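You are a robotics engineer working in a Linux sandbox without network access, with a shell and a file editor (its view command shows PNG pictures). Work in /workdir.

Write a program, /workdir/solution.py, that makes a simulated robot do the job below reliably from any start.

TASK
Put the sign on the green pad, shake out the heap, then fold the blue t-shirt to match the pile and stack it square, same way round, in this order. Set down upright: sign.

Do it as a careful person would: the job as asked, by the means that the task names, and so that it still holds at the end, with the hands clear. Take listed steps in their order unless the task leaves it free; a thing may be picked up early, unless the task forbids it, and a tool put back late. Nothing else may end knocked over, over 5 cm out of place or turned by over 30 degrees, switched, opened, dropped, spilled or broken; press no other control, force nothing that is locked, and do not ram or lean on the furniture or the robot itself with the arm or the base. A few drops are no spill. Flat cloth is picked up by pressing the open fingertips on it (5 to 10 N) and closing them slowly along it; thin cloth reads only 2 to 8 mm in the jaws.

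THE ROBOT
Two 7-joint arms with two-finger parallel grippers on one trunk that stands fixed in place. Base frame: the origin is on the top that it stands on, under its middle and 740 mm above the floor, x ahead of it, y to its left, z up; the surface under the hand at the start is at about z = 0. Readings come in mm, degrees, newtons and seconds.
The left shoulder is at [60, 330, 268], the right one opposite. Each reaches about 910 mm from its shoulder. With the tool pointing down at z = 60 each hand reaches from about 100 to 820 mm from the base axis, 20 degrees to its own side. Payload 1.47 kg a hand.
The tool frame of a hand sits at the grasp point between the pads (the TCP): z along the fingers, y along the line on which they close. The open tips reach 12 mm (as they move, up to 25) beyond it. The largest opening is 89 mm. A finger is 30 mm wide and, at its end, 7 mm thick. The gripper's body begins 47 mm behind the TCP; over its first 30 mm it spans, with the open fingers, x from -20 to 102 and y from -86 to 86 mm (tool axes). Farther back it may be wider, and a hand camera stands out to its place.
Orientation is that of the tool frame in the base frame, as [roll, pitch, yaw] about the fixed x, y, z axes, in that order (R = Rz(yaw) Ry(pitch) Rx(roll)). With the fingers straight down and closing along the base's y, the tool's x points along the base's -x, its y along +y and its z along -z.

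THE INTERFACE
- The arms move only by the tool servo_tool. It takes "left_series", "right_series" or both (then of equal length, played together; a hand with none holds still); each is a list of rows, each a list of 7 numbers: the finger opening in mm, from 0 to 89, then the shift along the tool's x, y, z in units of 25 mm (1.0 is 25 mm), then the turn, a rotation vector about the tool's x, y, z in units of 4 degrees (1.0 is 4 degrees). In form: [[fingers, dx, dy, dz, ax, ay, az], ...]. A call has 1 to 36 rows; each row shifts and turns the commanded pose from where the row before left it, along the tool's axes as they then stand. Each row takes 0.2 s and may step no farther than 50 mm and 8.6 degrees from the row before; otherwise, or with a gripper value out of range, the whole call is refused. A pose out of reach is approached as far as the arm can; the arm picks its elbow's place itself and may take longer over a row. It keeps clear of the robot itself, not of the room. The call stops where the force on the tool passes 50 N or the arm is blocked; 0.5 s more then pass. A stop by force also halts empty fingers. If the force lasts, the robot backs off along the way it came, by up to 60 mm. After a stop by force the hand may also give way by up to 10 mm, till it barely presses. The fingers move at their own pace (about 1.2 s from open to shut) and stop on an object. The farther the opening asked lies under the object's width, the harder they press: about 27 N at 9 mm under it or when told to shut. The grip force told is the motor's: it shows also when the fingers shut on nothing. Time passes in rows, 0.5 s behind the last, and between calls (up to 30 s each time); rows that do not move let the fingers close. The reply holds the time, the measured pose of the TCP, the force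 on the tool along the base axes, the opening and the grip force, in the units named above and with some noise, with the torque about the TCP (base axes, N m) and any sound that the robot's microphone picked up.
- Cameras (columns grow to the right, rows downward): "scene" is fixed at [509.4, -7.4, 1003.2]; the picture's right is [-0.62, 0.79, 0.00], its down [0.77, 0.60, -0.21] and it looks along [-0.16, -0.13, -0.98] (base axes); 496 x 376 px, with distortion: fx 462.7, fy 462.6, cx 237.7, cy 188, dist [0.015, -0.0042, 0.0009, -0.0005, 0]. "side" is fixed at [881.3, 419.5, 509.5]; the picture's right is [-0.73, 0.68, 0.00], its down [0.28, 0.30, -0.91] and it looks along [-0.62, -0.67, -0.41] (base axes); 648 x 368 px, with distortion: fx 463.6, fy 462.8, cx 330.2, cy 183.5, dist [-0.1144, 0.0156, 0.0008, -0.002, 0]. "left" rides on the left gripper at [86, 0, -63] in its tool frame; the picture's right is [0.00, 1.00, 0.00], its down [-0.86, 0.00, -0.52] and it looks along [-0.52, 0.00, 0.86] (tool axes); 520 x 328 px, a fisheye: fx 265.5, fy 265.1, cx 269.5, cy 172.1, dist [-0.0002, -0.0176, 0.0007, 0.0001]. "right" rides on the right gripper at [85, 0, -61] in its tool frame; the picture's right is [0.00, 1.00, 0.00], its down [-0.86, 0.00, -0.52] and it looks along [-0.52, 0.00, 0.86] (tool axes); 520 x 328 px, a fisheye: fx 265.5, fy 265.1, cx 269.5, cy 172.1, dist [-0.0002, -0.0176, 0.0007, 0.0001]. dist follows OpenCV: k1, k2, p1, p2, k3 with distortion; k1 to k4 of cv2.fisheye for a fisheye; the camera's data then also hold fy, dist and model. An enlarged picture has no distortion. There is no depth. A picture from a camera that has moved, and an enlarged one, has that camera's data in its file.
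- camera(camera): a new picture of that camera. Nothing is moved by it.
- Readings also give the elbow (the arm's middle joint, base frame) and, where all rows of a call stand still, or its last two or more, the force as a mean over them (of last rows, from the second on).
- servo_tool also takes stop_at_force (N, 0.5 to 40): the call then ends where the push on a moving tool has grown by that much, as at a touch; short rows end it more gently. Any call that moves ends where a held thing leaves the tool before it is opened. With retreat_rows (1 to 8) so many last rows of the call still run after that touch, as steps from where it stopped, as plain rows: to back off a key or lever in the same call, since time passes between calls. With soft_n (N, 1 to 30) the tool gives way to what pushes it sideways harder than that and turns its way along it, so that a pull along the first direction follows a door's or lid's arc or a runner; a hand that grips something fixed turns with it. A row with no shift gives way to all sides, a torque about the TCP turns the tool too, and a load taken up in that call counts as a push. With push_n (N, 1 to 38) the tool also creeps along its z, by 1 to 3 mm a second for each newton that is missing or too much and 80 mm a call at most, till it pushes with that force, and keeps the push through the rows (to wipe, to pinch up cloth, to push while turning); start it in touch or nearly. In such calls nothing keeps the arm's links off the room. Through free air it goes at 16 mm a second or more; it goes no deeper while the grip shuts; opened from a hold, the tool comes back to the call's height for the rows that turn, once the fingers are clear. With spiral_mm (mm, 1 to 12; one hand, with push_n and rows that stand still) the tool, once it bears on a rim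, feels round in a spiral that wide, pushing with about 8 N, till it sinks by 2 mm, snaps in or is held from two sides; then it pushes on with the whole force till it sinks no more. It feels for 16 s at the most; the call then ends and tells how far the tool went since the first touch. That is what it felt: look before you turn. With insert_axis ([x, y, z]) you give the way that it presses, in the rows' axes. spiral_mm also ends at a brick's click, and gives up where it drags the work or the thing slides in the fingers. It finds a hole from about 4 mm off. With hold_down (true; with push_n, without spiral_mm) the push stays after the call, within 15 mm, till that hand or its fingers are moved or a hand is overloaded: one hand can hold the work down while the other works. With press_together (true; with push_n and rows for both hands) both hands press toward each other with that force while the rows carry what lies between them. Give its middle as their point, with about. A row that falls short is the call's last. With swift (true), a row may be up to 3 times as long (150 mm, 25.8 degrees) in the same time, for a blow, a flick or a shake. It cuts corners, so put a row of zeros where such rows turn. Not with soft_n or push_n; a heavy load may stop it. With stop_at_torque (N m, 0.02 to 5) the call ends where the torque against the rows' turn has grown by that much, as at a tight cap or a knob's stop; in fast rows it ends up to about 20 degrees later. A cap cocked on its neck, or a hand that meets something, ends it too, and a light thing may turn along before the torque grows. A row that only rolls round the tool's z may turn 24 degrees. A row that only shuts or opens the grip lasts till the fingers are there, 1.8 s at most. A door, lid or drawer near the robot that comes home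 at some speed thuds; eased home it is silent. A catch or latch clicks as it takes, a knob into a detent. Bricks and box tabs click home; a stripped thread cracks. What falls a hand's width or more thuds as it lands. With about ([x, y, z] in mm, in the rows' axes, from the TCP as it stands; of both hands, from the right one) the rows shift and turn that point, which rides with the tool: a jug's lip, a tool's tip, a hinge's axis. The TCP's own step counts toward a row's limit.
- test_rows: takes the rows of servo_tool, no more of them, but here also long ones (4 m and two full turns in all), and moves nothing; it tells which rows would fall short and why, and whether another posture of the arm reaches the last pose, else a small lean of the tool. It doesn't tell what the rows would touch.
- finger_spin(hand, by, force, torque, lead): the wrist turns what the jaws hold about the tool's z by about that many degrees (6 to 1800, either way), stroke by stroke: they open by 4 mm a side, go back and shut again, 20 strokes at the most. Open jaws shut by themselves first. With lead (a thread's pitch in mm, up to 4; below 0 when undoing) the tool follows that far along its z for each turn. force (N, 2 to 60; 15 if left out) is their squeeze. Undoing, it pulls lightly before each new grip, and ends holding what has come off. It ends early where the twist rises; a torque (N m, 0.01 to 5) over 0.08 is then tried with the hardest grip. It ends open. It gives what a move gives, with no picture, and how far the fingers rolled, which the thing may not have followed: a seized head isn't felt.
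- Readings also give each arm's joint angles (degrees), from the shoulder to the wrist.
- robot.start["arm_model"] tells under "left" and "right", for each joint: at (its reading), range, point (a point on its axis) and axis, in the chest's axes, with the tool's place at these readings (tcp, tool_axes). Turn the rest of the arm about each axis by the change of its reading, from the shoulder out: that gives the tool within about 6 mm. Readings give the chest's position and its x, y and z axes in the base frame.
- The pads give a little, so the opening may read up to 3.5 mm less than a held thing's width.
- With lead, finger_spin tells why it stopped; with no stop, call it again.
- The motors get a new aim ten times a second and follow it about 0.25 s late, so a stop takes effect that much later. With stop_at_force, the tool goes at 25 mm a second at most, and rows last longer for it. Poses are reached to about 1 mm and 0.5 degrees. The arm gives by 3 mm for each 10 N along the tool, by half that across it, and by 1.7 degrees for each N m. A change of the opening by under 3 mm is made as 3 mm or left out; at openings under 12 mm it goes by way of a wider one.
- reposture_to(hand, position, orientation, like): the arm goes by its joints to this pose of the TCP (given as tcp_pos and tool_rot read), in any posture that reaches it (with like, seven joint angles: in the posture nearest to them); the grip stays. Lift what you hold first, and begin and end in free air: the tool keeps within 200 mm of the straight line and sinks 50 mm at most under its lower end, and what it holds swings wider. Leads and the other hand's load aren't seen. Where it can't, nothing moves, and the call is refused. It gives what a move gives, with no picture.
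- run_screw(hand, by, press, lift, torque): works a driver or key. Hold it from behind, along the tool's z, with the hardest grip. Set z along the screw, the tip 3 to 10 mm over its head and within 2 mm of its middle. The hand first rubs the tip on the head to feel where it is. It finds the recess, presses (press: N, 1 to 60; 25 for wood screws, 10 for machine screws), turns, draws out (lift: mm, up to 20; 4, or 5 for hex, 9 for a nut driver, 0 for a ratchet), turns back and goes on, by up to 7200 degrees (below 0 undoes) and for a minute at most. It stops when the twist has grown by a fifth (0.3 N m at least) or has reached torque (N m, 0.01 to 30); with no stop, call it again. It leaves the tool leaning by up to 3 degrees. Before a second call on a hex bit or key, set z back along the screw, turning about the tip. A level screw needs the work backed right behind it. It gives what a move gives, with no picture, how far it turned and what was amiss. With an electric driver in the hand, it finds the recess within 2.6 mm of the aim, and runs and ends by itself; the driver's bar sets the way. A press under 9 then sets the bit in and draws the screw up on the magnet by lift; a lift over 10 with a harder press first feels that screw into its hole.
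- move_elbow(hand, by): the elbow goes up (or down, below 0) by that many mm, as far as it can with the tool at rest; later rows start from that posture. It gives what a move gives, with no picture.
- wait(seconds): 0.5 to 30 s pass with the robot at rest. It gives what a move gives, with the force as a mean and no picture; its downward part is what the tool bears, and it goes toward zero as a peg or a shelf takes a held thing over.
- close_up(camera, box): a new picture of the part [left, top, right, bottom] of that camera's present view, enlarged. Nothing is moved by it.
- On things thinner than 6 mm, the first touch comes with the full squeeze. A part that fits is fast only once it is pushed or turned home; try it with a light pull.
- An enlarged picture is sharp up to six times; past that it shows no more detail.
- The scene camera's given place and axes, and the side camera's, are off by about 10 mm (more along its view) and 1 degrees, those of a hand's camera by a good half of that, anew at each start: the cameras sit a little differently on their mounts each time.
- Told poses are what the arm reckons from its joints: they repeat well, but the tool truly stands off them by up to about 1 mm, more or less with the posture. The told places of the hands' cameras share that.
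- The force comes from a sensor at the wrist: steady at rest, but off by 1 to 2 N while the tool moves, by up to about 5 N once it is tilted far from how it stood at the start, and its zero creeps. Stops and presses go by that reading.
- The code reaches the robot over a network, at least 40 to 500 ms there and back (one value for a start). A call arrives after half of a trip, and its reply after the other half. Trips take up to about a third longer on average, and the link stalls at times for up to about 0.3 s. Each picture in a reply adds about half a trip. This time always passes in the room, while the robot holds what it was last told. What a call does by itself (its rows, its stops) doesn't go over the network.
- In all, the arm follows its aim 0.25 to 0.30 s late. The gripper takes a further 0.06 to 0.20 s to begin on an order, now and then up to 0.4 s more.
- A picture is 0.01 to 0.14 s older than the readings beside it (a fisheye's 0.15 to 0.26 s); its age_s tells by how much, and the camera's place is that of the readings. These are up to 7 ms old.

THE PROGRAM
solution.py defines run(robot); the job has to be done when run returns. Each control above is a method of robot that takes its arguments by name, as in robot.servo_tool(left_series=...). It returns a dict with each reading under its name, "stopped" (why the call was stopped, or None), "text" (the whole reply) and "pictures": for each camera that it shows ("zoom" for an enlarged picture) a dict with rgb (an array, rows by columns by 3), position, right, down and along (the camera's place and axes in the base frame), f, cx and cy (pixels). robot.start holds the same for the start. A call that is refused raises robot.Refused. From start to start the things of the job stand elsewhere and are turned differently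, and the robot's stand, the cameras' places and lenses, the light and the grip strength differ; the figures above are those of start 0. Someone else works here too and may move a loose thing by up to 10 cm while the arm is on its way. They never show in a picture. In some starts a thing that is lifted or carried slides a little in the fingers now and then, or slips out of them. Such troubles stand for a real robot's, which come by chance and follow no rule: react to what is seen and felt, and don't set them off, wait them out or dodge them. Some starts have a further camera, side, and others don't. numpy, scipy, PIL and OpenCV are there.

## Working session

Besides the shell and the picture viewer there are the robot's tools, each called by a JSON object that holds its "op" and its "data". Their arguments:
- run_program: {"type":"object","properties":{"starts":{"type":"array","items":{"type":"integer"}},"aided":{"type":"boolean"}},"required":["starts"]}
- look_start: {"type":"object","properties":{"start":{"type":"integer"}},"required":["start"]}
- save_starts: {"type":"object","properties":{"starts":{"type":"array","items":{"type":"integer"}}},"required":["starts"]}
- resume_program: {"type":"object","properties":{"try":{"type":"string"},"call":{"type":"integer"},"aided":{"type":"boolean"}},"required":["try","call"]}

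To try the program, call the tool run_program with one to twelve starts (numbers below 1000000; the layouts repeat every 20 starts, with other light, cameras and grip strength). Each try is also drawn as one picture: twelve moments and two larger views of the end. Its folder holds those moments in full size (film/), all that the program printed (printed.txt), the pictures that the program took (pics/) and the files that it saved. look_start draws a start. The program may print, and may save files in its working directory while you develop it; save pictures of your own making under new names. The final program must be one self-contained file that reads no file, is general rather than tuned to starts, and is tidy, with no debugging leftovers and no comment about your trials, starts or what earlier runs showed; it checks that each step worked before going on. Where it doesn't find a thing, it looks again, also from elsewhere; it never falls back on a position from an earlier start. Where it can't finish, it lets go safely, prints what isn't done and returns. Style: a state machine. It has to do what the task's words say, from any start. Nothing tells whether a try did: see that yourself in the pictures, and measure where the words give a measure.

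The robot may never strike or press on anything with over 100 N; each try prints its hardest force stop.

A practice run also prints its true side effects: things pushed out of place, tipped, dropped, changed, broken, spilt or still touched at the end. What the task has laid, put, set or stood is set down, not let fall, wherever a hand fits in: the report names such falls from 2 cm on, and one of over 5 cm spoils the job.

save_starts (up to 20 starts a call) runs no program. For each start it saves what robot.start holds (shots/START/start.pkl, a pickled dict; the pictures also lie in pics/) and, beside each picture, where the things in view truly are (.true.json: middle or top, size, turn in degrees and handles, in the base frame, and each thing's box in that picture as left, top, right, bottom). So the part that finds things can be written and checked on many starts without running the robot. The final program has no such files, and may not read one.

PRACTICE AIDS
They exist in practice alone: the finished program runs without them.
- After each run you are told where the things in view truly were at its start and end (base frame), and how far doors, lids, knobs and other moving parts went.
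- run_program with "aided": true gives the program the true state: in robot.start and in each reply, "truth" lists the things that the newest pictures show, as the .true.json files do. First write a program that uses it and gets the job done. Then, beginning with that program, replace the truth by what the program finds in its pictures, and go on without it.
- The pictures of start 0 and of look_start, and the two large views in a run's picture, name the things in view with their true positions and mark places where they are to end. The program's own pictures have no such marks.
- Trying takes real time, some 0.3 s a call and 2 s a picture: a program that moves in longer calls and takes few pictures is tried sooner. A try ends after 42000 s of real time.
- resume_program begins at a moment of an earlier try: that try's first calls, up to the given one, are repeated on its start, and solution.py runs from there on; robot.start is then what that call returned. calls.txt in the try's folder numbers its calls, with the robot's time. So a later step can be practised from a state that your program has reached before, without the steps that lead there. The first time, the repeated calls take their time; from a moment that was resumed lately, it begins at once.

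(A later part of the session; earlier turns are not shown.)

```bash
cd /workdir; for s in 4 7 16 11; do echo "=== $s"; grep -A40 "== stack" runs/022_start$s/log.txt | cut -c1-330; done; ls runs/022_start4
```

```text
=== 4
== stack 1
 #102 look_from real 4827 t=205.9  | l [379, 252, 517, -14, 14, -3] F[0.2, -0.1, -0.4] w40.0 | r [310, -71, 516, 46, 16, 17] F[-1.0, -1.2, 0.1] w40.5
   #103 truth [[376, -104, 10], [292, -98, 14], [211, -3, 9], [450, 40, 9]] neck [349, -130, 6] top 46.0 open 0.29
   #104 truth [[376, -104, 10], [292, -98, 14], [211, -3, 9], [450, 40, 9]] neck [349, -130, 6] top 46.0 open 0.29
   #104 cloth area 95840 ink 10944
packet [332.  29.] [344. 287.] -83.2 17
   #105 truth [[376, -104, 10], [292, -98, 14], [211, -3, 9], [450, 40, 9]] neck [349, -130, 6] top 46.0 open 0.29
 #106 look_from real 4844 t=209.1  | r [429, -388, 426, -9, 24, -4] F[0.4, 0.3, 0.3] w40.5
   #107 truth [[376, -104, 10], [292, -98, 14], [211, -3, 9], [450, 40, 9]] neck [349, -130, 6] top 46.0 open 0.29
edges [[72.0, -146.0], [72.0, 145.0]]
 #108 pinch real 4887 t=212.5  | l [220, -54, 8, 97, 0, 0] F[0.2, 0.6, 1.8] w56.4 | r [458, -29, 6, 97, 0, 0] F[-1.0, 0.2, 2.5] w56.8
 #109 pinch real 5227 t=217.1  | l [224, -55, 10, 97, 0, 0] F[5.2, 0.6, 7.7] w9.7 | r [455, -27, 8, 97, -1, 0] F[-8.2, -0.9, 8.4] w8.0
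 #110 carry real 5373 t=220.0  | l [214, 35, 344, 96, 10, 1] F[5.1, 0.4, -0.8] w8.4 | r [443, 62, 344, 97, -7, 2] F[-4.9, -0.3, -0.9] w7.1
   #111 truth [[396, -15, 295], [276, -15, 308], [206, 74, 334], [446, 102, 309]] neck [344, -25, 312] top 381.0 open 0.14
 #112 carry real 5619 t=225.3  | l [533, -301, 306, 0, 9, -38] F[0.0, -4.1, -0.2] w8.0 | r [538, -531, 312, 0, 1, 25] F[-1.2, 2.3, -0.9] w6.4
   #113 truth [[468, -479, 253], [485, -359, 256], [566, -295, 291], [567, -537, 268]] neck [465, -426, 271] top 339.0 open 0.14
 #114 carry real 5782 t=228.8  | l [304, -300, 91, 0, 0, -22] F[0.2, -5.0, -0.3] w8.0 | r [304, -531, 86, 0, 0, 22] F[-1.1, 2.8, -0.5] w6.4
   #115 truth [[238, -463, 52], [265, -355, 58], [349, -301, 88], [375, -539, 70]] neck [232, -422, 55] top 129.0 open 0.27
 #116 carry real 5876 t=230.7  | l [308, -300, 64, 0, 0, -23] F[-0.2, -4.8, 1.7] w8.0 | r [310, -532, 58, 0, 0, 22] F[-2.1, 3.9, 2.6] w6.4
   #117 truth [[238, -464, 50], [261, -360, 53], [349, -298, 61], [378, -542, 58]] neck [229, -424, 47] top 102.0 open 0.27
 #118 stack real 6042 t=234.6  | l [309, -238, 141, 1, 0, -22] F[0.1, 0.0, -0.2] w36.0 | r [310, -591, 137, 0, 0, 22] F[-1.6, -1.5, -0.1] w35.6
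== check_stack 1
 #119 check_stack real 6053 t=236.5  | l [330, -99, 301, -120, 0, 0] F[0.2, -0.3, 0.2] w36.0
 #120 look_from real 6061 t=239.0  | l [329, 201, 403, -20, 0, 1] F[0.2, 0.1, 0.0] w36.0 | r [368, -419, 496, -16, 18, -5] F[0.2, 0.2, 0.1] w35.6
   #121 truth [[237, -462, 50], [259, -356, 57], [347, -290, 57], [376, -542, 56]] neck [218, -407, 47] top 89.0 open 0.28
      {'name': 'blue tour t-shirt', 'centre': [384.0, -408.0, 59.0], 'corners': [[233.0, -268.0, 38.0], [229.0, -561.0, 64.0], [526.0, -560.0, 58.0], [527.0, -263.0, 57.0]], 'top_z': 89.0, 'lies_open': 0.28}
   #122 truth [[237, -462, 50], [259, -356, 57], [347, -290, 57], [376, -542, 56]] neck [218, -407, 47] top 89.0 open 0.28
      {'name': 'blue tour t-shirt', 'centre': [384.0, -408.0, 59.0], 'corners': [[233.0, -268.0, 38.0], [229.0, -561.0, 64.0], [526.0, -560.0, 58.0], [527.0, -263.0, 57.0]], 'top_z': 89.0, 'lies_open': 0.28}
stack [-0.  8.] [348. 305.] -2.1 5
   #123 truth [[237, -462, 50], [259, -356, 57], [347, -290, 57], [376, -542, 56]] neck [218, -407, 47] top 89.0 open 0.28
      {'name': 'blue tour t-shirt', 'centre': [384.0, -408.0, 59.0], 'corners': [[233.0, -268.0, 38.0], [229.0, -561.0, 64.0], [526.0, -560.0, 58.0], [527.0, -263.0, 57.0]], 'top_z': 89.0, 'lies_open': 0.28}
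 #124 look_from real 6081 t=243.3  | r [379, -118, 146, -1, 5, -73] F[3.3, 5.2, -2.7] w35.6
   #125 truth [[237, -462, 50], [259, -356, 57], [347, -290, 57], [376, -542, 56]] neck [218, -407, 47] top 89.0 open 0.28
      {'name': 'blue tour t-shirt', 'centre': [384.0, -408.0, 59.0], 'corners': [[233.0, -268.0, 38.0], [229.0, -561.0, 64.0], [526.0, -560.0, 58.0], [527.0, -263.0, 57.0]], 'top_z': 89.0, 'lies_open': 0.28}
 #126 look_from real 6092 t=245.6  | r [487, -409, 328, -10, 24, -5] F[0.0, 0.3, 0.7] w35.6
   #127 truth [[237, -462, 50], [259, -356, 57], [347, -290, 57], [376, -542, 56]] neck [218, -407, 47] top 89.0 open 0.28
      {'name': 'blue tour t-shirt', 'centre': [384.0, -408.0, 59.0], 'corners': [[233.0, -268.0, 38.0], [229.0, -561.0, 64.0], [526.0, -560.0, 58.0], [527.0, -263.0, 57.0]], 'top_z': 89.0, 'lies_open': 0.28}
=== 7
== stack 1
 #100 look_from real 4602 t=201.1  | l [379, 250, 518, -14, 14, -3] F[0.2, 0.3, 0.0] w39.6 | r [309, -71, 520, 46, 17, 17] F[0.0, 0.6, 0.0] w40.0
   #101 truth [[369, -85, 18], [285, -84, 15], [201, 7, 9], [432, 30, 10]] neck [348, -118, 2] top 39.0 open 0.29
   #102 truth [[369, -85, 18], [285, -84, 15], [201, 7, 9], [432, 30, 10]] neck [348, -118, 2] top 39.0 open 0.29
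   #102 cloth area 97736 ink 9984
packet [322.  41.] [348. 288.] -83.1 19
   #103 truth [[369, -85, 18], [285, -84, 15], [201, 7, 9], [432, 30, 10]] neck [348, -118, 2] top 39.0 open 0.29
 #104 look_from real 4620 t=203.9  | r [430, -393, 431, -10, 24, -4] F[0.0, 0.7, 0.1] w40.0
   #105 truth [[369, -85, 18], [285, -84, 15], [201, 7, 9], [432, 30, 10]] neck [348, -118, 2] top 39.0 open 0.29
edges [[74.0, -150.0], [74.0, 143.0]]
 #106 pinch real 4661 t=207.2  | l [205, -44, 7, 97, 0, 1] F[0.1, 0.3, 4.4] w56.0 | r [449, -19, 11, 97, 0, 0] F[-0.3, 0.3, 0.8] w56.0
 #107 pinch real 5010 t=211.6  | l [208, -45, 11, 97, 0, 0] F[4.8, -0.1, 7.2] w8.4 | r [448, -18, 8, 97, 0, 0] F[-3.9, -0.6, 7.4] w7.1
 #108 carry real 5164 t=214.5  | l [199, 43, 349, 97, 9, 2] F[3.0, 0.6, -0.8] w8.0 | r [435, 71, 350, 97, -7, 2] F[-3.3, -0.1, -0.5] w6.4
   #109 truth [[367, 4, 315], [272, -3, 315], [196, 84, 329], [422, 104, 318]] neck [334, -22, 312] top 383.0 open 0.14
 #110 carry real 5365 t=219.6  | l [541, -301, 309, 0, 0, -46] F[0.7, -3.1, -4.3] w7.1 | r [544, -538, 314, 0, 2, 45] F[-0.1, 3.9, -0.6] w6.0
   #111 truth [[485, -465, 263], [487, -371, 265], [575, -306, 278], [572, -530, 275]] neck [467, -429, 267] top 336.0 open 0.13
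 #112 carry real 5518 t=223.2  | l [308, -295, 92, 0, -15, -55] F[1.2, -5.2, -4.8] w7.1 | r [306, -538, 84, 0, -14, 56] F[0.6, 5.5, 0.0] w6.0
   #113 truth [[247, -457, 61], [252, -362, 63], [362, -302, 68], [363, -527, 65]] neck [227, -424, 65] top 111.0 open 0.28
 #114 carry real 5596 t=224.6  | l [311, -296, 68, 0, -8, -55] F[0.5, -4.8, -3.5] w7.1 | r [311, -539, 60, 0, -7, 55] F[0.1, 4.9, 1.7] w6.0
   #115 truth [[247, -458, 56], [251, -363, 62], [366, -300, 55], [366, -526, 58]] neck [228, -425, 48] top 90.0 open 0.28
 #116 stack real 5724 t=228.3  | l [311, -234, 150, 0, -7, -55] F[0.7, 0.1, -4.2] w26.5 | r [310, -598, 146, 0, -7, 55] F[-0.1, 0.3, 0.1] w26.0
== check_stack 1
 #117 check_stack real 5731 t=230.9  | l [330, -98, 301, -120, 0, 0] F[0.2, 0.1, -0.1] w26.5
 #118 look_from real 5738 t=233.1  | l [332, 202, 402, -20, 0, 0] F[-0.2, 0.0, -0.3] w26.5 | r [368, -423, 495, -16, 18, -5] F[-0.2, 0.2, 0.0] w26.0
   #119 truth [[247, -458, 57], [249, -369, 61], [365, -298, 56], [365, -527, 58]] neck [225, -428, 47] top 89.0 open 0.29
      {'name': 'blue tour t-shirt', 'centre': [391.0, -416.0, 59.0], 'corners': [[226.0, -292.0, 69.0], [240.0, -577.0, 46.0], [541.0, -566.0, 55.0], [532.0, -269.0, 56.0]], 'top_z': 89.0, 'lies_open': 0.29}
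   #120 truth [[247, -458, 57], [249, -369, 61], [365, -298, 56], [365, -527, 58]] neck [225, -428, 47] top 89.0 open 0.29
      {'name': 'blue tour t-shirt', 'centre': [391.0, -416.0, 59.0], 'corners': [[226.0, -292.0, 69.0], [240.0, -577.0, 46.0], [541.0, -566.0, 55.0], [532.0, -269.0, 56.0]], 'top_z': 89.0, 'lies_open': 0.29}
stack [-2. -4.] [343. 303.] 1.3 8
   #121 truth [[247, -458, 57], [249, -369, 61], [365, -298, 56], [365, -527, 58]] neck [225, -428, 47] top 89.0 open 0.29
      {'name': 'blue tour t-shirt', 'centre': [391.0, -416.0, 59.0], 'corners': [[226.0, -292.0, 69.0], [240.0, -577.0, 46.0], [541.0, -566.0, 55.0], [532.0, -269.0, 56.0]], 'top_z': 89.0, 'lies_open': 0.29}
 #122 look_from real 5754 t=237.3  | r [384, -121, 146, 0, 4, -73] F[0.2, 0.2, 0.3] w26.0
   #123 truth [[247, -458, 57], [249, -369, 61], [365, -298, 56], [365, -527, 58]] neck [225, -428, 47] top 89.0 open 0.29
      {'name': 'blue tour t-shirt', 'centre': [391.0, -416.0, 59.0], 'corners': [[226.0, -292.0, 69.0], [240.0, -577.0, 46.0], [541.0, -566.0, 55.0], [532.0, -269.0, 56.0]], 'top_z': 89.0, 'lies_open': 0.29}
 #124 look_from real 5763 t=239.3  | r [491, -414, 326, -11, 24, -4] F[0.0, 0.5, 0.1] w26.0
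   #125 truth [[247, -458, 57], [249, -369, 61], [365, -298, 56], [365, -527, 58]] neck [225, -428, 47] top 89.0 open 0.29
      {'name': 'blue tour t-shirt', 'centre': [391.0, -416.0, 59.0], 'corners': [[226.0, -292.0, 69.0], [240.0, -577.0, 46.0], [541.0, -566.0, 55.0], [532.0, -269.0, 56.0]], 'top_z': 89.0, 'lies_open': 0.29}
=== 16
== stack 1
 #112 look_from real 5379 t=251.7  | l [381, 246, 518, -14, 14, -3] F[-0.3, -0.2, -0.3] w23.5 | r [310, -73, 515, 46, 17, 17] F[-0.2, 0.5, 0.0] w24.4
   #113 truth [[425, -78, 7], [322, -73, 11], [231, 22, 14], [495, 52, 9]] neck [370, -102, 5] top 41.0 open 0.29
   #114 truth [[425, -78, 7], [322, -73, 11], [231, 22, 14], [495, 52, 9]] neck [370, -102, 5] top 41.0 open 0.29
   unwind left time: 255.2 left_tcp_pos: [373.5, 251.5, 544.0] left_tool_rot: [179.9, -14.7, -1 [24.0, -28.0, -6.0, 94.0, -4.0, 100.0, 4.0]
   #115 cloth area 98140 ink 9704
packet [359.  55.] [351. 291.] -86.8 24
   #116 truth [[425, -78, 7], [322, -73, 11], [231, 22, 14], [495, 52, 9]] neck [370, -102, 5] top 41.0 open 0.29
 #117 look_from real 5403 t=257.9  | r [429, -398, 425, -10, 23, -4] F[0.3, 1.3, 0.8] w24.4
   #118 truth [[425, -78, 7], [322, -73, 11], [231, 22, 14], [495, 52, 9]] neck [370, -102, 5] top 41.0 open 0.29
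edges [[76.0, -144.0], [76.0, 144.0]]
 #119 pinch real 5425 t=261.6  | l [244, -28, 11, -87, 0, 0] F[-0.4, -0.2, 0.6] w55.7 | r [482, -13, 7, 93, 0, 0] F[-0.4, 0.1, 4.9] w56.8
 #120 pinch real 5669 t=266.2  | l [248, -30, 10, -87, 1, -1] F[2.5, -0.6, 7.8] w8.8 | r [479, -13, 9, 94, 0, 0] F[-4.9, 0.1, 7.1] w7.7
 #121 carry real 5804 t=269.2  | l [242, 62, 351, -87, 9, 1] F[2.6, -0.1, -1.2] w7.9 | r [476, 74, 353, 93, -3, 6] F[-2.8, -0.3, -1.0] w6.8
   #122 truth [[236, -11, 2], [254, 36, 268], [227, 101, 350], [493, 81, 208]] neck [357, -2, 311] top 386.0 open 0.15
 #123 carry real 6038 t=274.6  | l [538, -309, 308, -180, 10, -39] F[-0.4, -3.9, -1.3] w7.7 | r [540, -545, 317, 0, 0, 25] F[-0.2, 3.0, -1.4] w6.4
   #124 truth [[410, -257, 11], [523, -331, 226], [572, -291, 302], [527, -549, 171]] neck [477, -427, 268] top 341.0 open 0.15
 #125 carry real 6270 t=278.5  | l [302, -307, 93, -180, -24, -23] F[0.0, -4.2, -0.4] w7.7 | r [299, -544, 86, 0, -24, 22] F[0.4, 2.5, -1.6] w6.4
   #126 truth [[395, -265, 16], [340, -299, 47], [350, -297, 85], [388, -563, 8]] neck [227, -420, 83] top 131.0 open 0.29
 #127 carry real 6376 t=280.3  | l [305, -308, 66, -180, -12, -22] F[-2.0, -3.3, 1.8] w7.7 | r [304, -544, 57, 0, -12, 22] F[-0.5, 2.0, 0.1] w6.4
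   #128 truth [[396, -264, 16], [341, -299, 46], [352, -294, 70], [388, -563, 8]] neck [231, -421, 47] top 111.0 open 0.29
 #129 stack real 6531 t=284.4  | l [306, -259, 143, -180, -12, -22] F[-0.4, -0.5, -0.2] w35.6 | r [303, -590, 137, 0, -12, 22] F[0.1, -0.6, -1.3] w35.6
== check_stack 1
 #130 check_stack real 6555 t=286.6  | l [330, -99, 301, -120, 0, 0] F[-0.2, -0.4, -0.3] w35.6
 #131 look_from real 6563 t=289.9  | l [329, 202, 402, -20, 0, 0] F[-0.2, -0.3, -0.2] w35.6 | r [366, -428, 496, -18, 17, -6] F[0.4, 1.2, 0.6] w35.6
   #132 truth [[397, -265, 15], [344, -293, 47], [354, -279, 67], [388, -565, 7]] neck [219, -392, 47] top 107.0 open 0.3
      {'name': 'blue tour t-shirt', 'centre': [406.0, -383.0, 59.0], 'corners': [[245.0, -252.0, 24.0], [235.0, -546.0, 79.0], [508.0, -555.0, 62.0], [516.0, -255.0, 15.0]], 'top_z': 107.0, 'lies_open': 0.3}
   #133 truth [[397, -265, 15], [344, -293, 47], [354, -279, 67], [388, -565, 7]] neck [219, -392, 47] top 107.0 open 0.3
      {'name': 'blue tour t-shirt', 'centre': [406.0, -383.0, 59.0], 'corners': [[245.0, -252.0, 24.0], [235.0, -546.0, 79.0], [508.0, -555.0, 62.0], [516.0, -255.0, 15.0]], 'top_z': 107.0, 'lies_open': 0.3}
stack [-3. 12.] [352. 314.] 4.2 17
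   #134 truth [[397, -265, 15], [344, -293, 47], [354, -279, 67], [388, -565, 7]] neck [219, -392, 47] top 107.0 open 0.3
      {'name': 'blue tour t-shirt', 'centre': [406.0, -383.0, 59.0], 'corners': [[245.0, -252.0, 24.0], [235.0, -546.0, 79.0], [508.0, -555.0, 62.0], [516.0, -255.0, 15.0]], 'top_z': 107.0, 'lies_open': 0.3}
 #135 look_from real 6578 t=294.8  | r [380, -125, 146, -1, 5, -73] F[1.7, 3.3, 1.9] w35.6
   #136 truth [[397, -265, 15], [344, -293, 47], [354, -279, 67], [388, -565, 7]] neck [219, -392, 47] top 107.0 open 0.3
      {'name': 'blue tour t-shirt', 'centre': [406.0, -383.0, 59.0], 'corners': [[245.0, -252.0, 24.0], [235.0, -546.0, 79.0], [508.0, -555.0, 62.0], [516.0, -255.0, 15.0]], 'top_z': 107.0, 'lies_open': 0.3}
 #137 look_from real 6586 t=297.2  | r [487, -418, 327, -12, 24, -5] F[0.5, 1.6, 0.7] w35.6
   #138 truth [[397, -265, 15], [344, -293, 47], [354, -279, 67], [388, -565, 7]] neck [219, -392, 47] top 107.0 open 0.3
      {'name': 'blue tour t-shirt', 'centre': [406.0, -383.0, 59.0], 'corners': [[245.0, -252.0, 24.0], [235.0, -546.0, 79.0], [508.0, -555.0, 62.0], [516.0, -255.0, 15.0]], 'top_z': 107.0, 'lies_open': 0.3}
=== 11
== stack 1
 #102 look_from real 5408 t=236.2  | l [382, 251, 517, -14, 14, -3] F[-0.2, -0.3, 0.1] w40.0 | r [312, -71, 522, 46, 17, 17] F[-0.5, 0.3, 0.1] w39.6
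   #103 truth [[406, -91, 7], [290, -72, 16], [274, 42, 9], [526, 45, 1]] neck [358, -119, 2] top 43.0 open 0.3
   #104 truth [[406, -91, 7], [290, -72, 16], [274, 42, 9], [526, 45, 1]] neck [358, -119, 2] top 43.0 open 0.3
   #104 cloth area 102476 ink 9548
packet [377.  38.] [356. 305.] -93.1 4
   #105 truth [[406, -91, 7], [290, -72, 16], [274, 42, 9], [526, 45, 1]] neck [358, -119, 2] top 43.0 open 0.3
 #106 look_from real 5422 t=239.6  | r [449, -395, 432, -10, 24, -4] F[-0.6, 0.2, 0.1] w39.6
   #107 truth [[406, -91, 7], [290, -72, 16], [274, 42, 9], [526, 45, 1]] neck [358, -119, 2] top 43.0 open 0.3
pad [ 604. -352.] [124.  48.] -90.0 pile [ 399. -424.] [362. 284.] 0.0
edges [[78.0, -150.0], [78.0, 149.0]]
 #108 pinch real 5476 t=243.9  | l [247, -33, 7, 87, 0, 0] F[0.2, 0.9, 1.8] w56.4 | r [497, -48, 11, 87, 0, 0] F[-0.7, 0.7, 0.6] w55.5
 #109 pinch real 5742 t=249.1  | l [252, -34, 8, 87, 0, 0] F[6.3, -0.1, 7.7] w8.4 | r [494, -44, 9, 87, 0, 0] F[-7.5, 0.5, 8.4] w6.4
 #110 carry real 5875 t=252.1  | l [259, 57, 357, 87, 9, 0] F[4.6, -0.2, -0.9] w7.2 | r [498, 43, 358, 86, -2, 7] F[-5.5, 0.7, -0.3] w6.4
   #111 truth [[260, -62, 6], [275, 15, 334], [284, 102, 314], [514, 35, 226]] neck [363, -25, 337] top 392.0 open 0.16
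 #112 carry real 6095 t=257.4  | l [550, -307, 316, 0, 6, -45] F[-0.2, -5.0, -0.4] w6.8 | r [550, -546, 325, 0, 2, 34] F[-0.5, 5.9, -0.3] w6.4
   #113 truth [[407, -256, 13], [513, -331, 298], [591, -325, 267], [517, -545, 198]] neck [474, -417, 303] top 348.0 open 0.16
 #114 carry real 6291 t=261.1  | l [317, -302, 93, 0, 0, -30] F[0.1, -6.1, -0.2] w6.8 | r [315, -544, 87, 0, 0, 30] F[-0.2, 6.5, 0.2] w6.4
   #115 truth [[409, -259, 4], [297, -314, 50], [387, -313, 77], [412, -565, 44]] neck [239, -412, 78] top 121.0 open 0.28
 #116 carry real 6385 t=262.8  | l [321, -303, 62, 0, 0, -30] F[-1.0, -5.6, 3.2] w6.8 | r [319, -544, 55, 0, 0, 30] F[-0.6, 6.2, 1.2] w6.4
   #117 truth [[409, -259, 4], [299, -319, 46], [388, -314, 70], [412, -566, 44]] neck [243, -412, 49] top 101.0 open 0.28
 #118 stack real 6562 t=267.5  | l [322, -227, 137, 0, 0, -30] F[-0.4, -0.3, 0.2] w36.0 | r [319, -618, 136, -1, 1, 30] F[0.0, 0.1, 0.3] w36.0
== check_stack 1
 #119 check_stack real 6573 t=269.5  | l [331, -97, 301, -120, 0, 0] F[-0.5, 0.1, 0.0] w36.0
 #120 look_from real 6579 t=272.5  | l [330, 202, 402, -20, 0, 0] F[-0.3, -0.2, 0.3] w36.0 | r [366, -423, 498, -17, 20, -6] F[-0.4, 0.7, 0.1] w36.0
   #121 truth [[409, -260, 3], [303, -317, 47], [392, -308, 71], [413, -567, 42]] neck [232, -388, 47] top 103.0 open 0.3
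      {'name': 'blue tour t-shirt', 'centre': [424.0, -389.0, 62.0], 'corners': [[243.0, -550.0, 55.0], [502.0, -575.0, 62.0], [561.0, -264.0, 66.0], [260.0, -265.0, 38.0]], 'top_z': 103.0, 'lies_open': 0.3}
   #122 truth [[409, -260, 3], [303, -317, 47], [392, -308, 71], [413, -567, 42]] neck [232, -388, 47] top 103.0 open 0.3
      {'name': 'blue tour t-shirt', 'centre': [424.0, -389.0, 62.0], 'corners': [[243.0, -550.0, 55.0], [502.0, -575.0, 62.0], [561.0, -264.0, 66.0], [260.0, -265.0, 38.0]], 'top_z': 103.0, 'lies_open': 0.3}
stack [-7. 12.] [352. 318.] -2.0 11
   #123 truth [[409, -260, 3], [303, -317, 47], [392, -308, 71], [413, -567, 42]] neck [232, -388, 47] top 103.0 open 0.3
      {'name': 'blue tour t-shirt', 'centre': [424.0, -389.0, 62.0], 'corners': [[243.0, -550.0, 55.0], [502.0, -575.0, 62.0], [561.0, -264.0, 66.0], [260.0, -265.0, 38.0]], 'top_z': 103.0, 'lies_open': 0.3}
 #124 look_from real 6593 t=276.2  | r [401, -127, 147, -1, 4, -73] F[-0.1, 0.8, -0.5] w36.0
   #125 truth [[409, -260, 3], [303, -317, 47], [392, -308, 71], [413, -567, 42]] neck [232, -388, 47] top 103.0 open 0.3
      {'name': 'blue tour t-shirt', 'centre': [424.0, -389.0, 62.0], 'corners': [[243.0, -550.0, 55.0], [502.0, -575.0, 62.0], [561.0, -264.0, 66.0], [260.0, -265.0, 38.0]], 'top_z': 103.0, 'lies_open': 0.3}
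 #126 look_from real 6601 t=279.4  | r [506, -419, 328, -11, 24, -5] F[-0.5, 0.4, 0.1] w36.0
   #127 truth [[409, -260, 3], [303, -317, 47], [392, -308, 71], [413, -567, 42]] neck [232, -388, 47] top 103.0 open 0.3
      {'name': 'blue tour t-shirt', 'centre': [424.0, -389.0, 62.0], 'corners': [[243.0, -550.0, 55.0], [502.0, -575.0, 62.0], [561.0, -264.0, 66.0], [260.0, -265.0, 38.0]], 'top_z': 103.0, 'lies_open': 0.3}
calls.txt
film
film.png
log.txt
pics
printed.txt
raw
rec.pkl
seen
solution.py
states
```

```bash
cd /workdir; cat t3.py t4.py t8.py; cat mock.py; python3 t3.py 022 4 7 16 11
```

```text
import sys,re
from tools import *
run=sys.argv[1]; starts=sys.argv[2:]
ims=[];lab=[]
for s in starts:
    fs=sorted(glob.glob(f'runs/{run}_start{s}/states/*_check_stack.pkl'))
    if not fs: continue
    k=int(os.path.basename(fs[0])[:3])
    i=[int(os.path.basename(f)[:3]) for f in sorted(glob.glob(f'runs/{run}_start{s}/raw/*_right.pkl'))]; i=[x for x in i if x>k][0]
    c,=cams(f'{run}_start{s}',i)
    ims.append(ortho(c,55,(120,660),(-640,-200),0.9,False)); lab.append(f'{s}:{i}')
cv2.imwrite('v/a.jpg',mont(ims,3,489,lab))
import sys
from tools import *
run=sys.argv[1]; which=sys.argv[2]; starts=sys.argv[3:]
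ims=[];lab=[]
def stretch(im):
    g=im.astype(np.float32); return np.clip((g-8)*1.5,0,255).astype(np.uint8)
W={'fold':('fold_collar',[((350,150,210),200),((350,150,170),180),((350,120,120),150),((350,60,40),120),((350,40,20),120)]),
   'stack':('stack',[None,((350,50,230),150),((545,-420,210),105),((400,-420,70),85),((380,-420,60),85),((380,-420,60),85)])}[which]
for s in starts:
    k=int(os.path.basename(sorted(glob.glob(f'runs/{run}_start{s}/states/???_{W[0]}.pkl'))[-1])[:3])
    fs=[f for f in sorted(glob.glob(f'runs/{run}_start{s}/raw/*_side.pkl')) if int(os.path.basename(f)[:3])>k]
    for j,w in enumerate(W[1]):
        if not w: continue
        if j>=len(fs): ims.append(np.zeros((80,100,3),np.uint8)); lab.append(''); continue
        c=Camera(pickle.load(open(fs[j],'rb'))); ctr,half=w
        u,v=c.project(np.array(ctr,float)); M=np.float32([[1,0,half-u],[0,1,half*.9-v]])
        ims.append(stretch(cv2.warpAffine(np.ascontiguousarray(c.rgb[...,::-1]),M,(2*half,int(1.8*half))))); lab.append(f'{s}:{os.path.basename(fs[j])[:3]}')
cv2.imwrite('v/a.jpg',mont(ims,5,380,lab))
import sys
from tools import *
run=sys.argv[1]; starts=sys.argv[2:]
ims=[];lab=[]
def stretch(im):
    g=im.astype(np.float32); return np.clip((g-10)*1.7,0,255).astype(np.uint8)
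for s in starts:
  row=[]
  for state,X,Y in (('pull_strip',(170,540),(-270,470)),('fold_collar',(170,540),(-460,290)),('stack',(170,540),(-190,290))):
    fs=sorted(glob.glob(f'runs/{run}_start{s}/states/???_{state}.pkl'))
    if not fs: continue
    k=int(os.path.basename(fs[-1])[:3])
    i=[int(os.path.basename(f)[:3]) for f in sorted(glob.glob(f'runs/{run}_start{s}/raw/*_left.pkl'))]; i=[x for x in i if x>k][0]
    a,b=cams(f'{run}_start{s}',i,i+1); sc=1.05; mid=100
    A=ortho(a,10,X,Y,sc,False); B=ortho(b,10,X,Y,sc,False); n=int((Y[1]-mid)/sc); A[:,n:]=B[:,n:]
    row.append(stretch(A))
  im=np.hstack(row); cv2.putText(im,s,(4,18),0,.7,(0,0,255),2); ims.append(im)
w=max(i.shape[1] for i in ims)
cv2.imwrite('v/a.jpg',np.vstack([np.pad(i,((0,4),(0,w-i.shape[1]),(0,0))) for i in ims]))
"""kinematic mock with a crude renderer and a scripted cloth"""
import sys,os,pickle,json,shutil,numpy as np,cv2
from scipy.spatial.transform import Rotation as Ro
st=int(sys.argv[1]); shutil.rmtree(f'/tmp/m/start{st}',ignore_errors=True); os.makedirs(f'/tmp/m/start{st}'); os.chdir(f'/tmp/m/start{st}')
G={}; exec(open(sys.argv[2] if len(sys.argv)>2 else '/workdir/solution.py').read(),G)
S=pickle.load(open(f'/workdir/shots/{st%20}/start.pkl','rb'))
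tr={}
for f in ('scene','side','right'):
    for t in json.load(open(f'/workdir/shots/{st%20}/pics/000_{f}.true.json'))['things']: tr.setdefault(t['name'],t)
turned,vec,OUT=G['turned'],G['vec'],G['OUTLINE']; L=G['LENGTH']
rng=np.random.default_rng(st)
def rect(c,s,yaw): return np.array(c[:2])+turned(vec([1,1],[-1,1],[-1,-1],[1,-1])*s[:2]/2,yaw)
def layer(items):
    im=np.zeros((2000,1400,4),np.uint8)
    for poly,col in items:
        if len(poly)==3 and np.isscalar(poly[0]): cv2.circle(im,(int(poly[0]+300),int(poly[1]+1100)),int(poly[2]),(*col,255),-1)
        else: cv2.fillPoly(im,[np.rint(np.asarray(poly)+[300,1100]).astype(np.int32)],(*col,255))
    return im
BLUE=(52,78,118)
def clip(poly,n,d):
    out=[]
    for p,q in zip(poly,np.roll(poly,-1,0)):
        a,b=p@n-d,q@n-d
        if a<=0: out.append(p)
        if a*b<0: out.append(p+(q-p)*a/(a-b))
    return np.array(out)
def shirt(poly,o,t):
    P=lambda q:o+turned(q,t); c=P(vec(0,-240))
    return [(P(poly),BLUE),(P(vec([-60,-160],[60,-160],[60,-185],[-60,-185])),(200,200,195)),((*c,46),(200,200,195)),((*c,38),BLUE),((*c,17),(225,130,40))]
class R:
    Refused=ValueError; start=S
    def __init__(s):
        s.p={h:np.array(S[h+'_tcp_pos']) for h in('left','right')}; s.R={h:Ro.from_euler('xyz',S[h+'_tool_rot'],degrees=True).as_matrix() for h in s.p}; s.t=0
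        s.w={h:89. for h in s.p}; s.stage=0; s.held=False; s.sign=[np.array(tr['sign']['centre'][:2]),tr['sign']['yaw'],0]; s.mount={}; s.rays={}
        for h in s.p:
            c=G['Camera'](S['pictures'][h]); s.mount[h]=(s.R[h].T@(c.pos-s.p[h]),c.axes@s.R[h],rng.normal(size=6)*[.45,.45,.45,4,4,4])
            v,u=np.indices(c.rgb.shape[:2]); u=(u-c.c[0])/c.f[0]; v=(v-c.c[1])/c.f[1]; r=np.hypot(u,v)+1e-9; t=r.copy(); k=c.dist
            for _ in range(8): t=r/np.polyval([k[3],k[2],k[1],k[0],1],t*t)
            s.rays[h]=np.stack([u/r*np.sin(t),v/r*np.sin(t),np.cos(t)],-1)
    def tip(s,h): return s.p[h]+25*s.R[h][:,2]
    def rep(s,txt=''):
        r=dict(S); r.pop('pictures'); r['text']=txt; r['time']=round(s.t,1); r['stopped']=None
        for h in s.p:
            r[h+'_tcp_pos']=s.p[h].tolist(); r[h+'_tool_rot']=Ro.from_matrix(s.R[h]).as_euler('xyz',degrees=True).tolist()
            r[h+'_gripper_width']=25.5 if s.held and h=='right' else max(s.w[h],4.); r[h+'_grasp_force']=25 if r[h+'_gripper_width']>s.w[h] else 0
        return r
    def servo_tool(s,swift=False,**k):
        txt=''; assert not (swift and 'push_n' in k)
        for h in s.p:
            rows=k.get(h+'_series') or []
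            assert len(rows)<=36
            for x in rows:
                m=3 if swift else 1
                assert np.linalg.norm(x[1:4])*25<=50*m and np.linalg.norm(x[4:])*4<=8.6*m and 0<=x[0]<=89,(x,swift)
                s.p[h]=s.p[h]+s.R[h]@np.array(x[1:4])*25; s.R[h]=s.R[h]@Ro.from_rotvec(np.array(x[4:])*4,degrees=True).as_matrix(); s.w[h]=x[0]
                z=s.R[h][:,2]; w=s.p[h]-247*z-G['SHOULDER'][h]; al=w@z; d=np.hypot(al,np.linalg.norm(w-al*z)-76)
                if d>640: txt+=f'{h} reach {d:.0f} {s.tip(h).round()} '
                if s.tip(h)[2]<-.5: txt+=f'reach BELOW {h} '
                if h=='right':
                    if s.held and x[0]>26: s.held=False; s.sign=[s.tip(h)[:2],G['heading'](s.R[h][:,0]),6]
                    elif x[0]<25 and np.linalg.norm(s.tip(h)-[*s.sign[0],18])<12: s.held=True
            if rows: n=len(rows)
        if 'push_n' in k: s.stage+=1; s.t+=2
        s.t+=n*.2+.9
        return s.rep(txt)
    def scene(s):
        p=tr.get('folded tour t-shirt',dict(centre=[375,-426,35],yaw=91)); pad=tr['green pad']; o=np.array(p['centre'][:2])+turned(vec(0,186),p['yaw'])
        folded=lambda:clip(clip(clip(OUT,vec(1,0),143),vec(-1,0),143),vec(0,-1),372)
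        st=s.stage; O=vec(420-20*(st>3),440)
        if st==0: cloth=[((386,15,105),BLUE),(rect((450,110),vec(110,70),50),BLUE)]
        elif st==1: cloth=[(vec([380,-60],[410,-60],[470,150],[470,450],[330,450],[330,30],[370,20]),BLUE)]
        elif st==2: cloth=shirt(clip(OUT,G['unit']((504,-598)),G['unit']((504,-598))@vec(363,-168)+10),vec(400,330),46)
        elif st==3: cloth=shirt(clip(OUT,vec(-1,0),215),O,0)
        elif st==4: cloth=shirt(clip(OUT,vec(-1,0),143),vec(330,437),0)[:1]
        elif st==5: cloth=shirt(clip(clip(OUT,vec(-1,0),143),vec(1,0),143),vec(356,437),-1)[:1]
        elif st==6: cloth=shirt(clip(clip(OUT,vec(-1,0),143),vec(1,0),143),vec(352,262),-1)[:1]
        elif st==7 and s.w['left']==0: cloth=[(rect((352,85),vec(286,300),-1),BLUE)]
        elif st==7: cloth=shirt(clip(clip(clip(OUT,vec(-1,0),143),vec(1,0),143),vec(0,-1),364),vec(350,-140),179)
        else: cloth=[]
        if st in(3,4): cloth[0]=(clip(cloth[0][0],vec(1,0),662),BLUE)
        sg=[] if s.held else [(s.sign[2]+z,layer([(rect(s.sign[0],vec(80,26),s.sign[1]),(190,55,50))])) for z in(0,10,20,30,40)]
        out=[(0,layer([(vec([-140,-900],[655,-900],[655,510],[-140,510]),(200,165,108))])),(3,layer(cloth)),(6,layer([(rect(pad['top'],vec(130,56),pad['yaw']),(85,130,95))])),
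             *sg,(20,layer(shirt(folded(),o+[-6,8],p['yaw']-2))),(37,layer(shirt(folded(),o,p['yaw'])))]
        if st>7: out.append((55,layer(shirt(folded(),o+[4,-3],p['yaw']))))
        return sorted(out,key=lambda x:x[0])
    def camera(s,camera):
        s.t+=.2; pic=dict(S['pictures'][camera])
        if camera in s.p:
            o,ax,f=s.mount[camera]; pic['position']=s.p[camera]+s.R[camera]@o; pic['right'],pic['down'],pic['along']=ax@s.R[camera].T
            c=G['Camera'](pic,f); d=s.rays[camera]@c.axes; im=np.full(d.shape,(140,140,135),np.float32)
            for z,lay in s.scene():
                q=c.pos+d*((z-c.pos[2])/np.minimum(d[...,2],-1e-3))[...,None]
                m=cv2.remap(lay,(q[...,0]+300).astype(np.float32),(q[...,1]+1100).astype(np.float32),cv2.INTER_LINEAR).astype(np.float32)
                im=im*(1-m[...,3:]/255)+m[...,:3]
            pic['rgb']=np.clip(im+rng.normal(size=im.shape)*2,0,255).astype(np.uint8)
        return dict(stopped=None,text='',pictures={camera:pic})
    def reposture_to(s,**k): raise ValueError
    def wait(s,seconds): s.t+=seconds; return s.rep()
r=R(); G['run'](r); print('mock end t',round(r.t),'true fix',{h:m[2].round(2).tolist() for h,m in r.mount.items()})
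```

View /workdir/v/a.jpg

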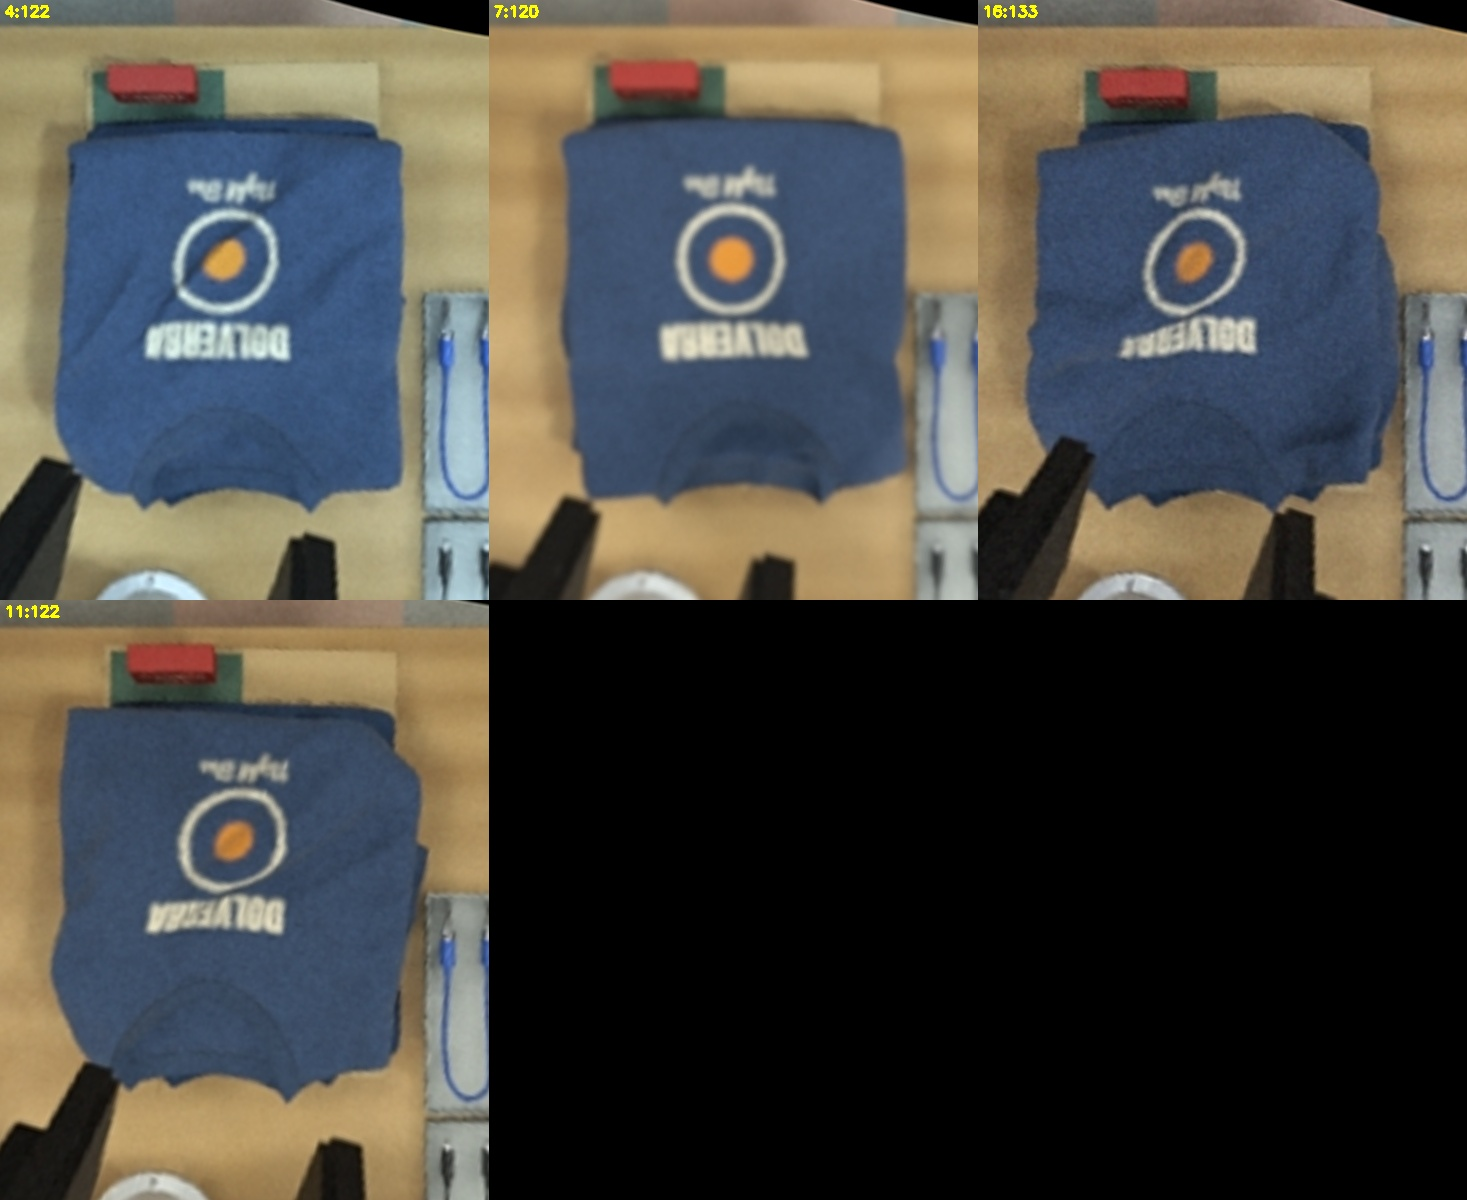

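```bash
cd /workdir; python3 t4.py 022 stack 4 7 16 11; cp v/a.jpg v/b.jpg; python3 t4.py 022 fold 4 7 16 11; cp v/a.jpg v/c.jpg; python3 t8.py 022 4 7 16 11
```

```text
(no output)
```

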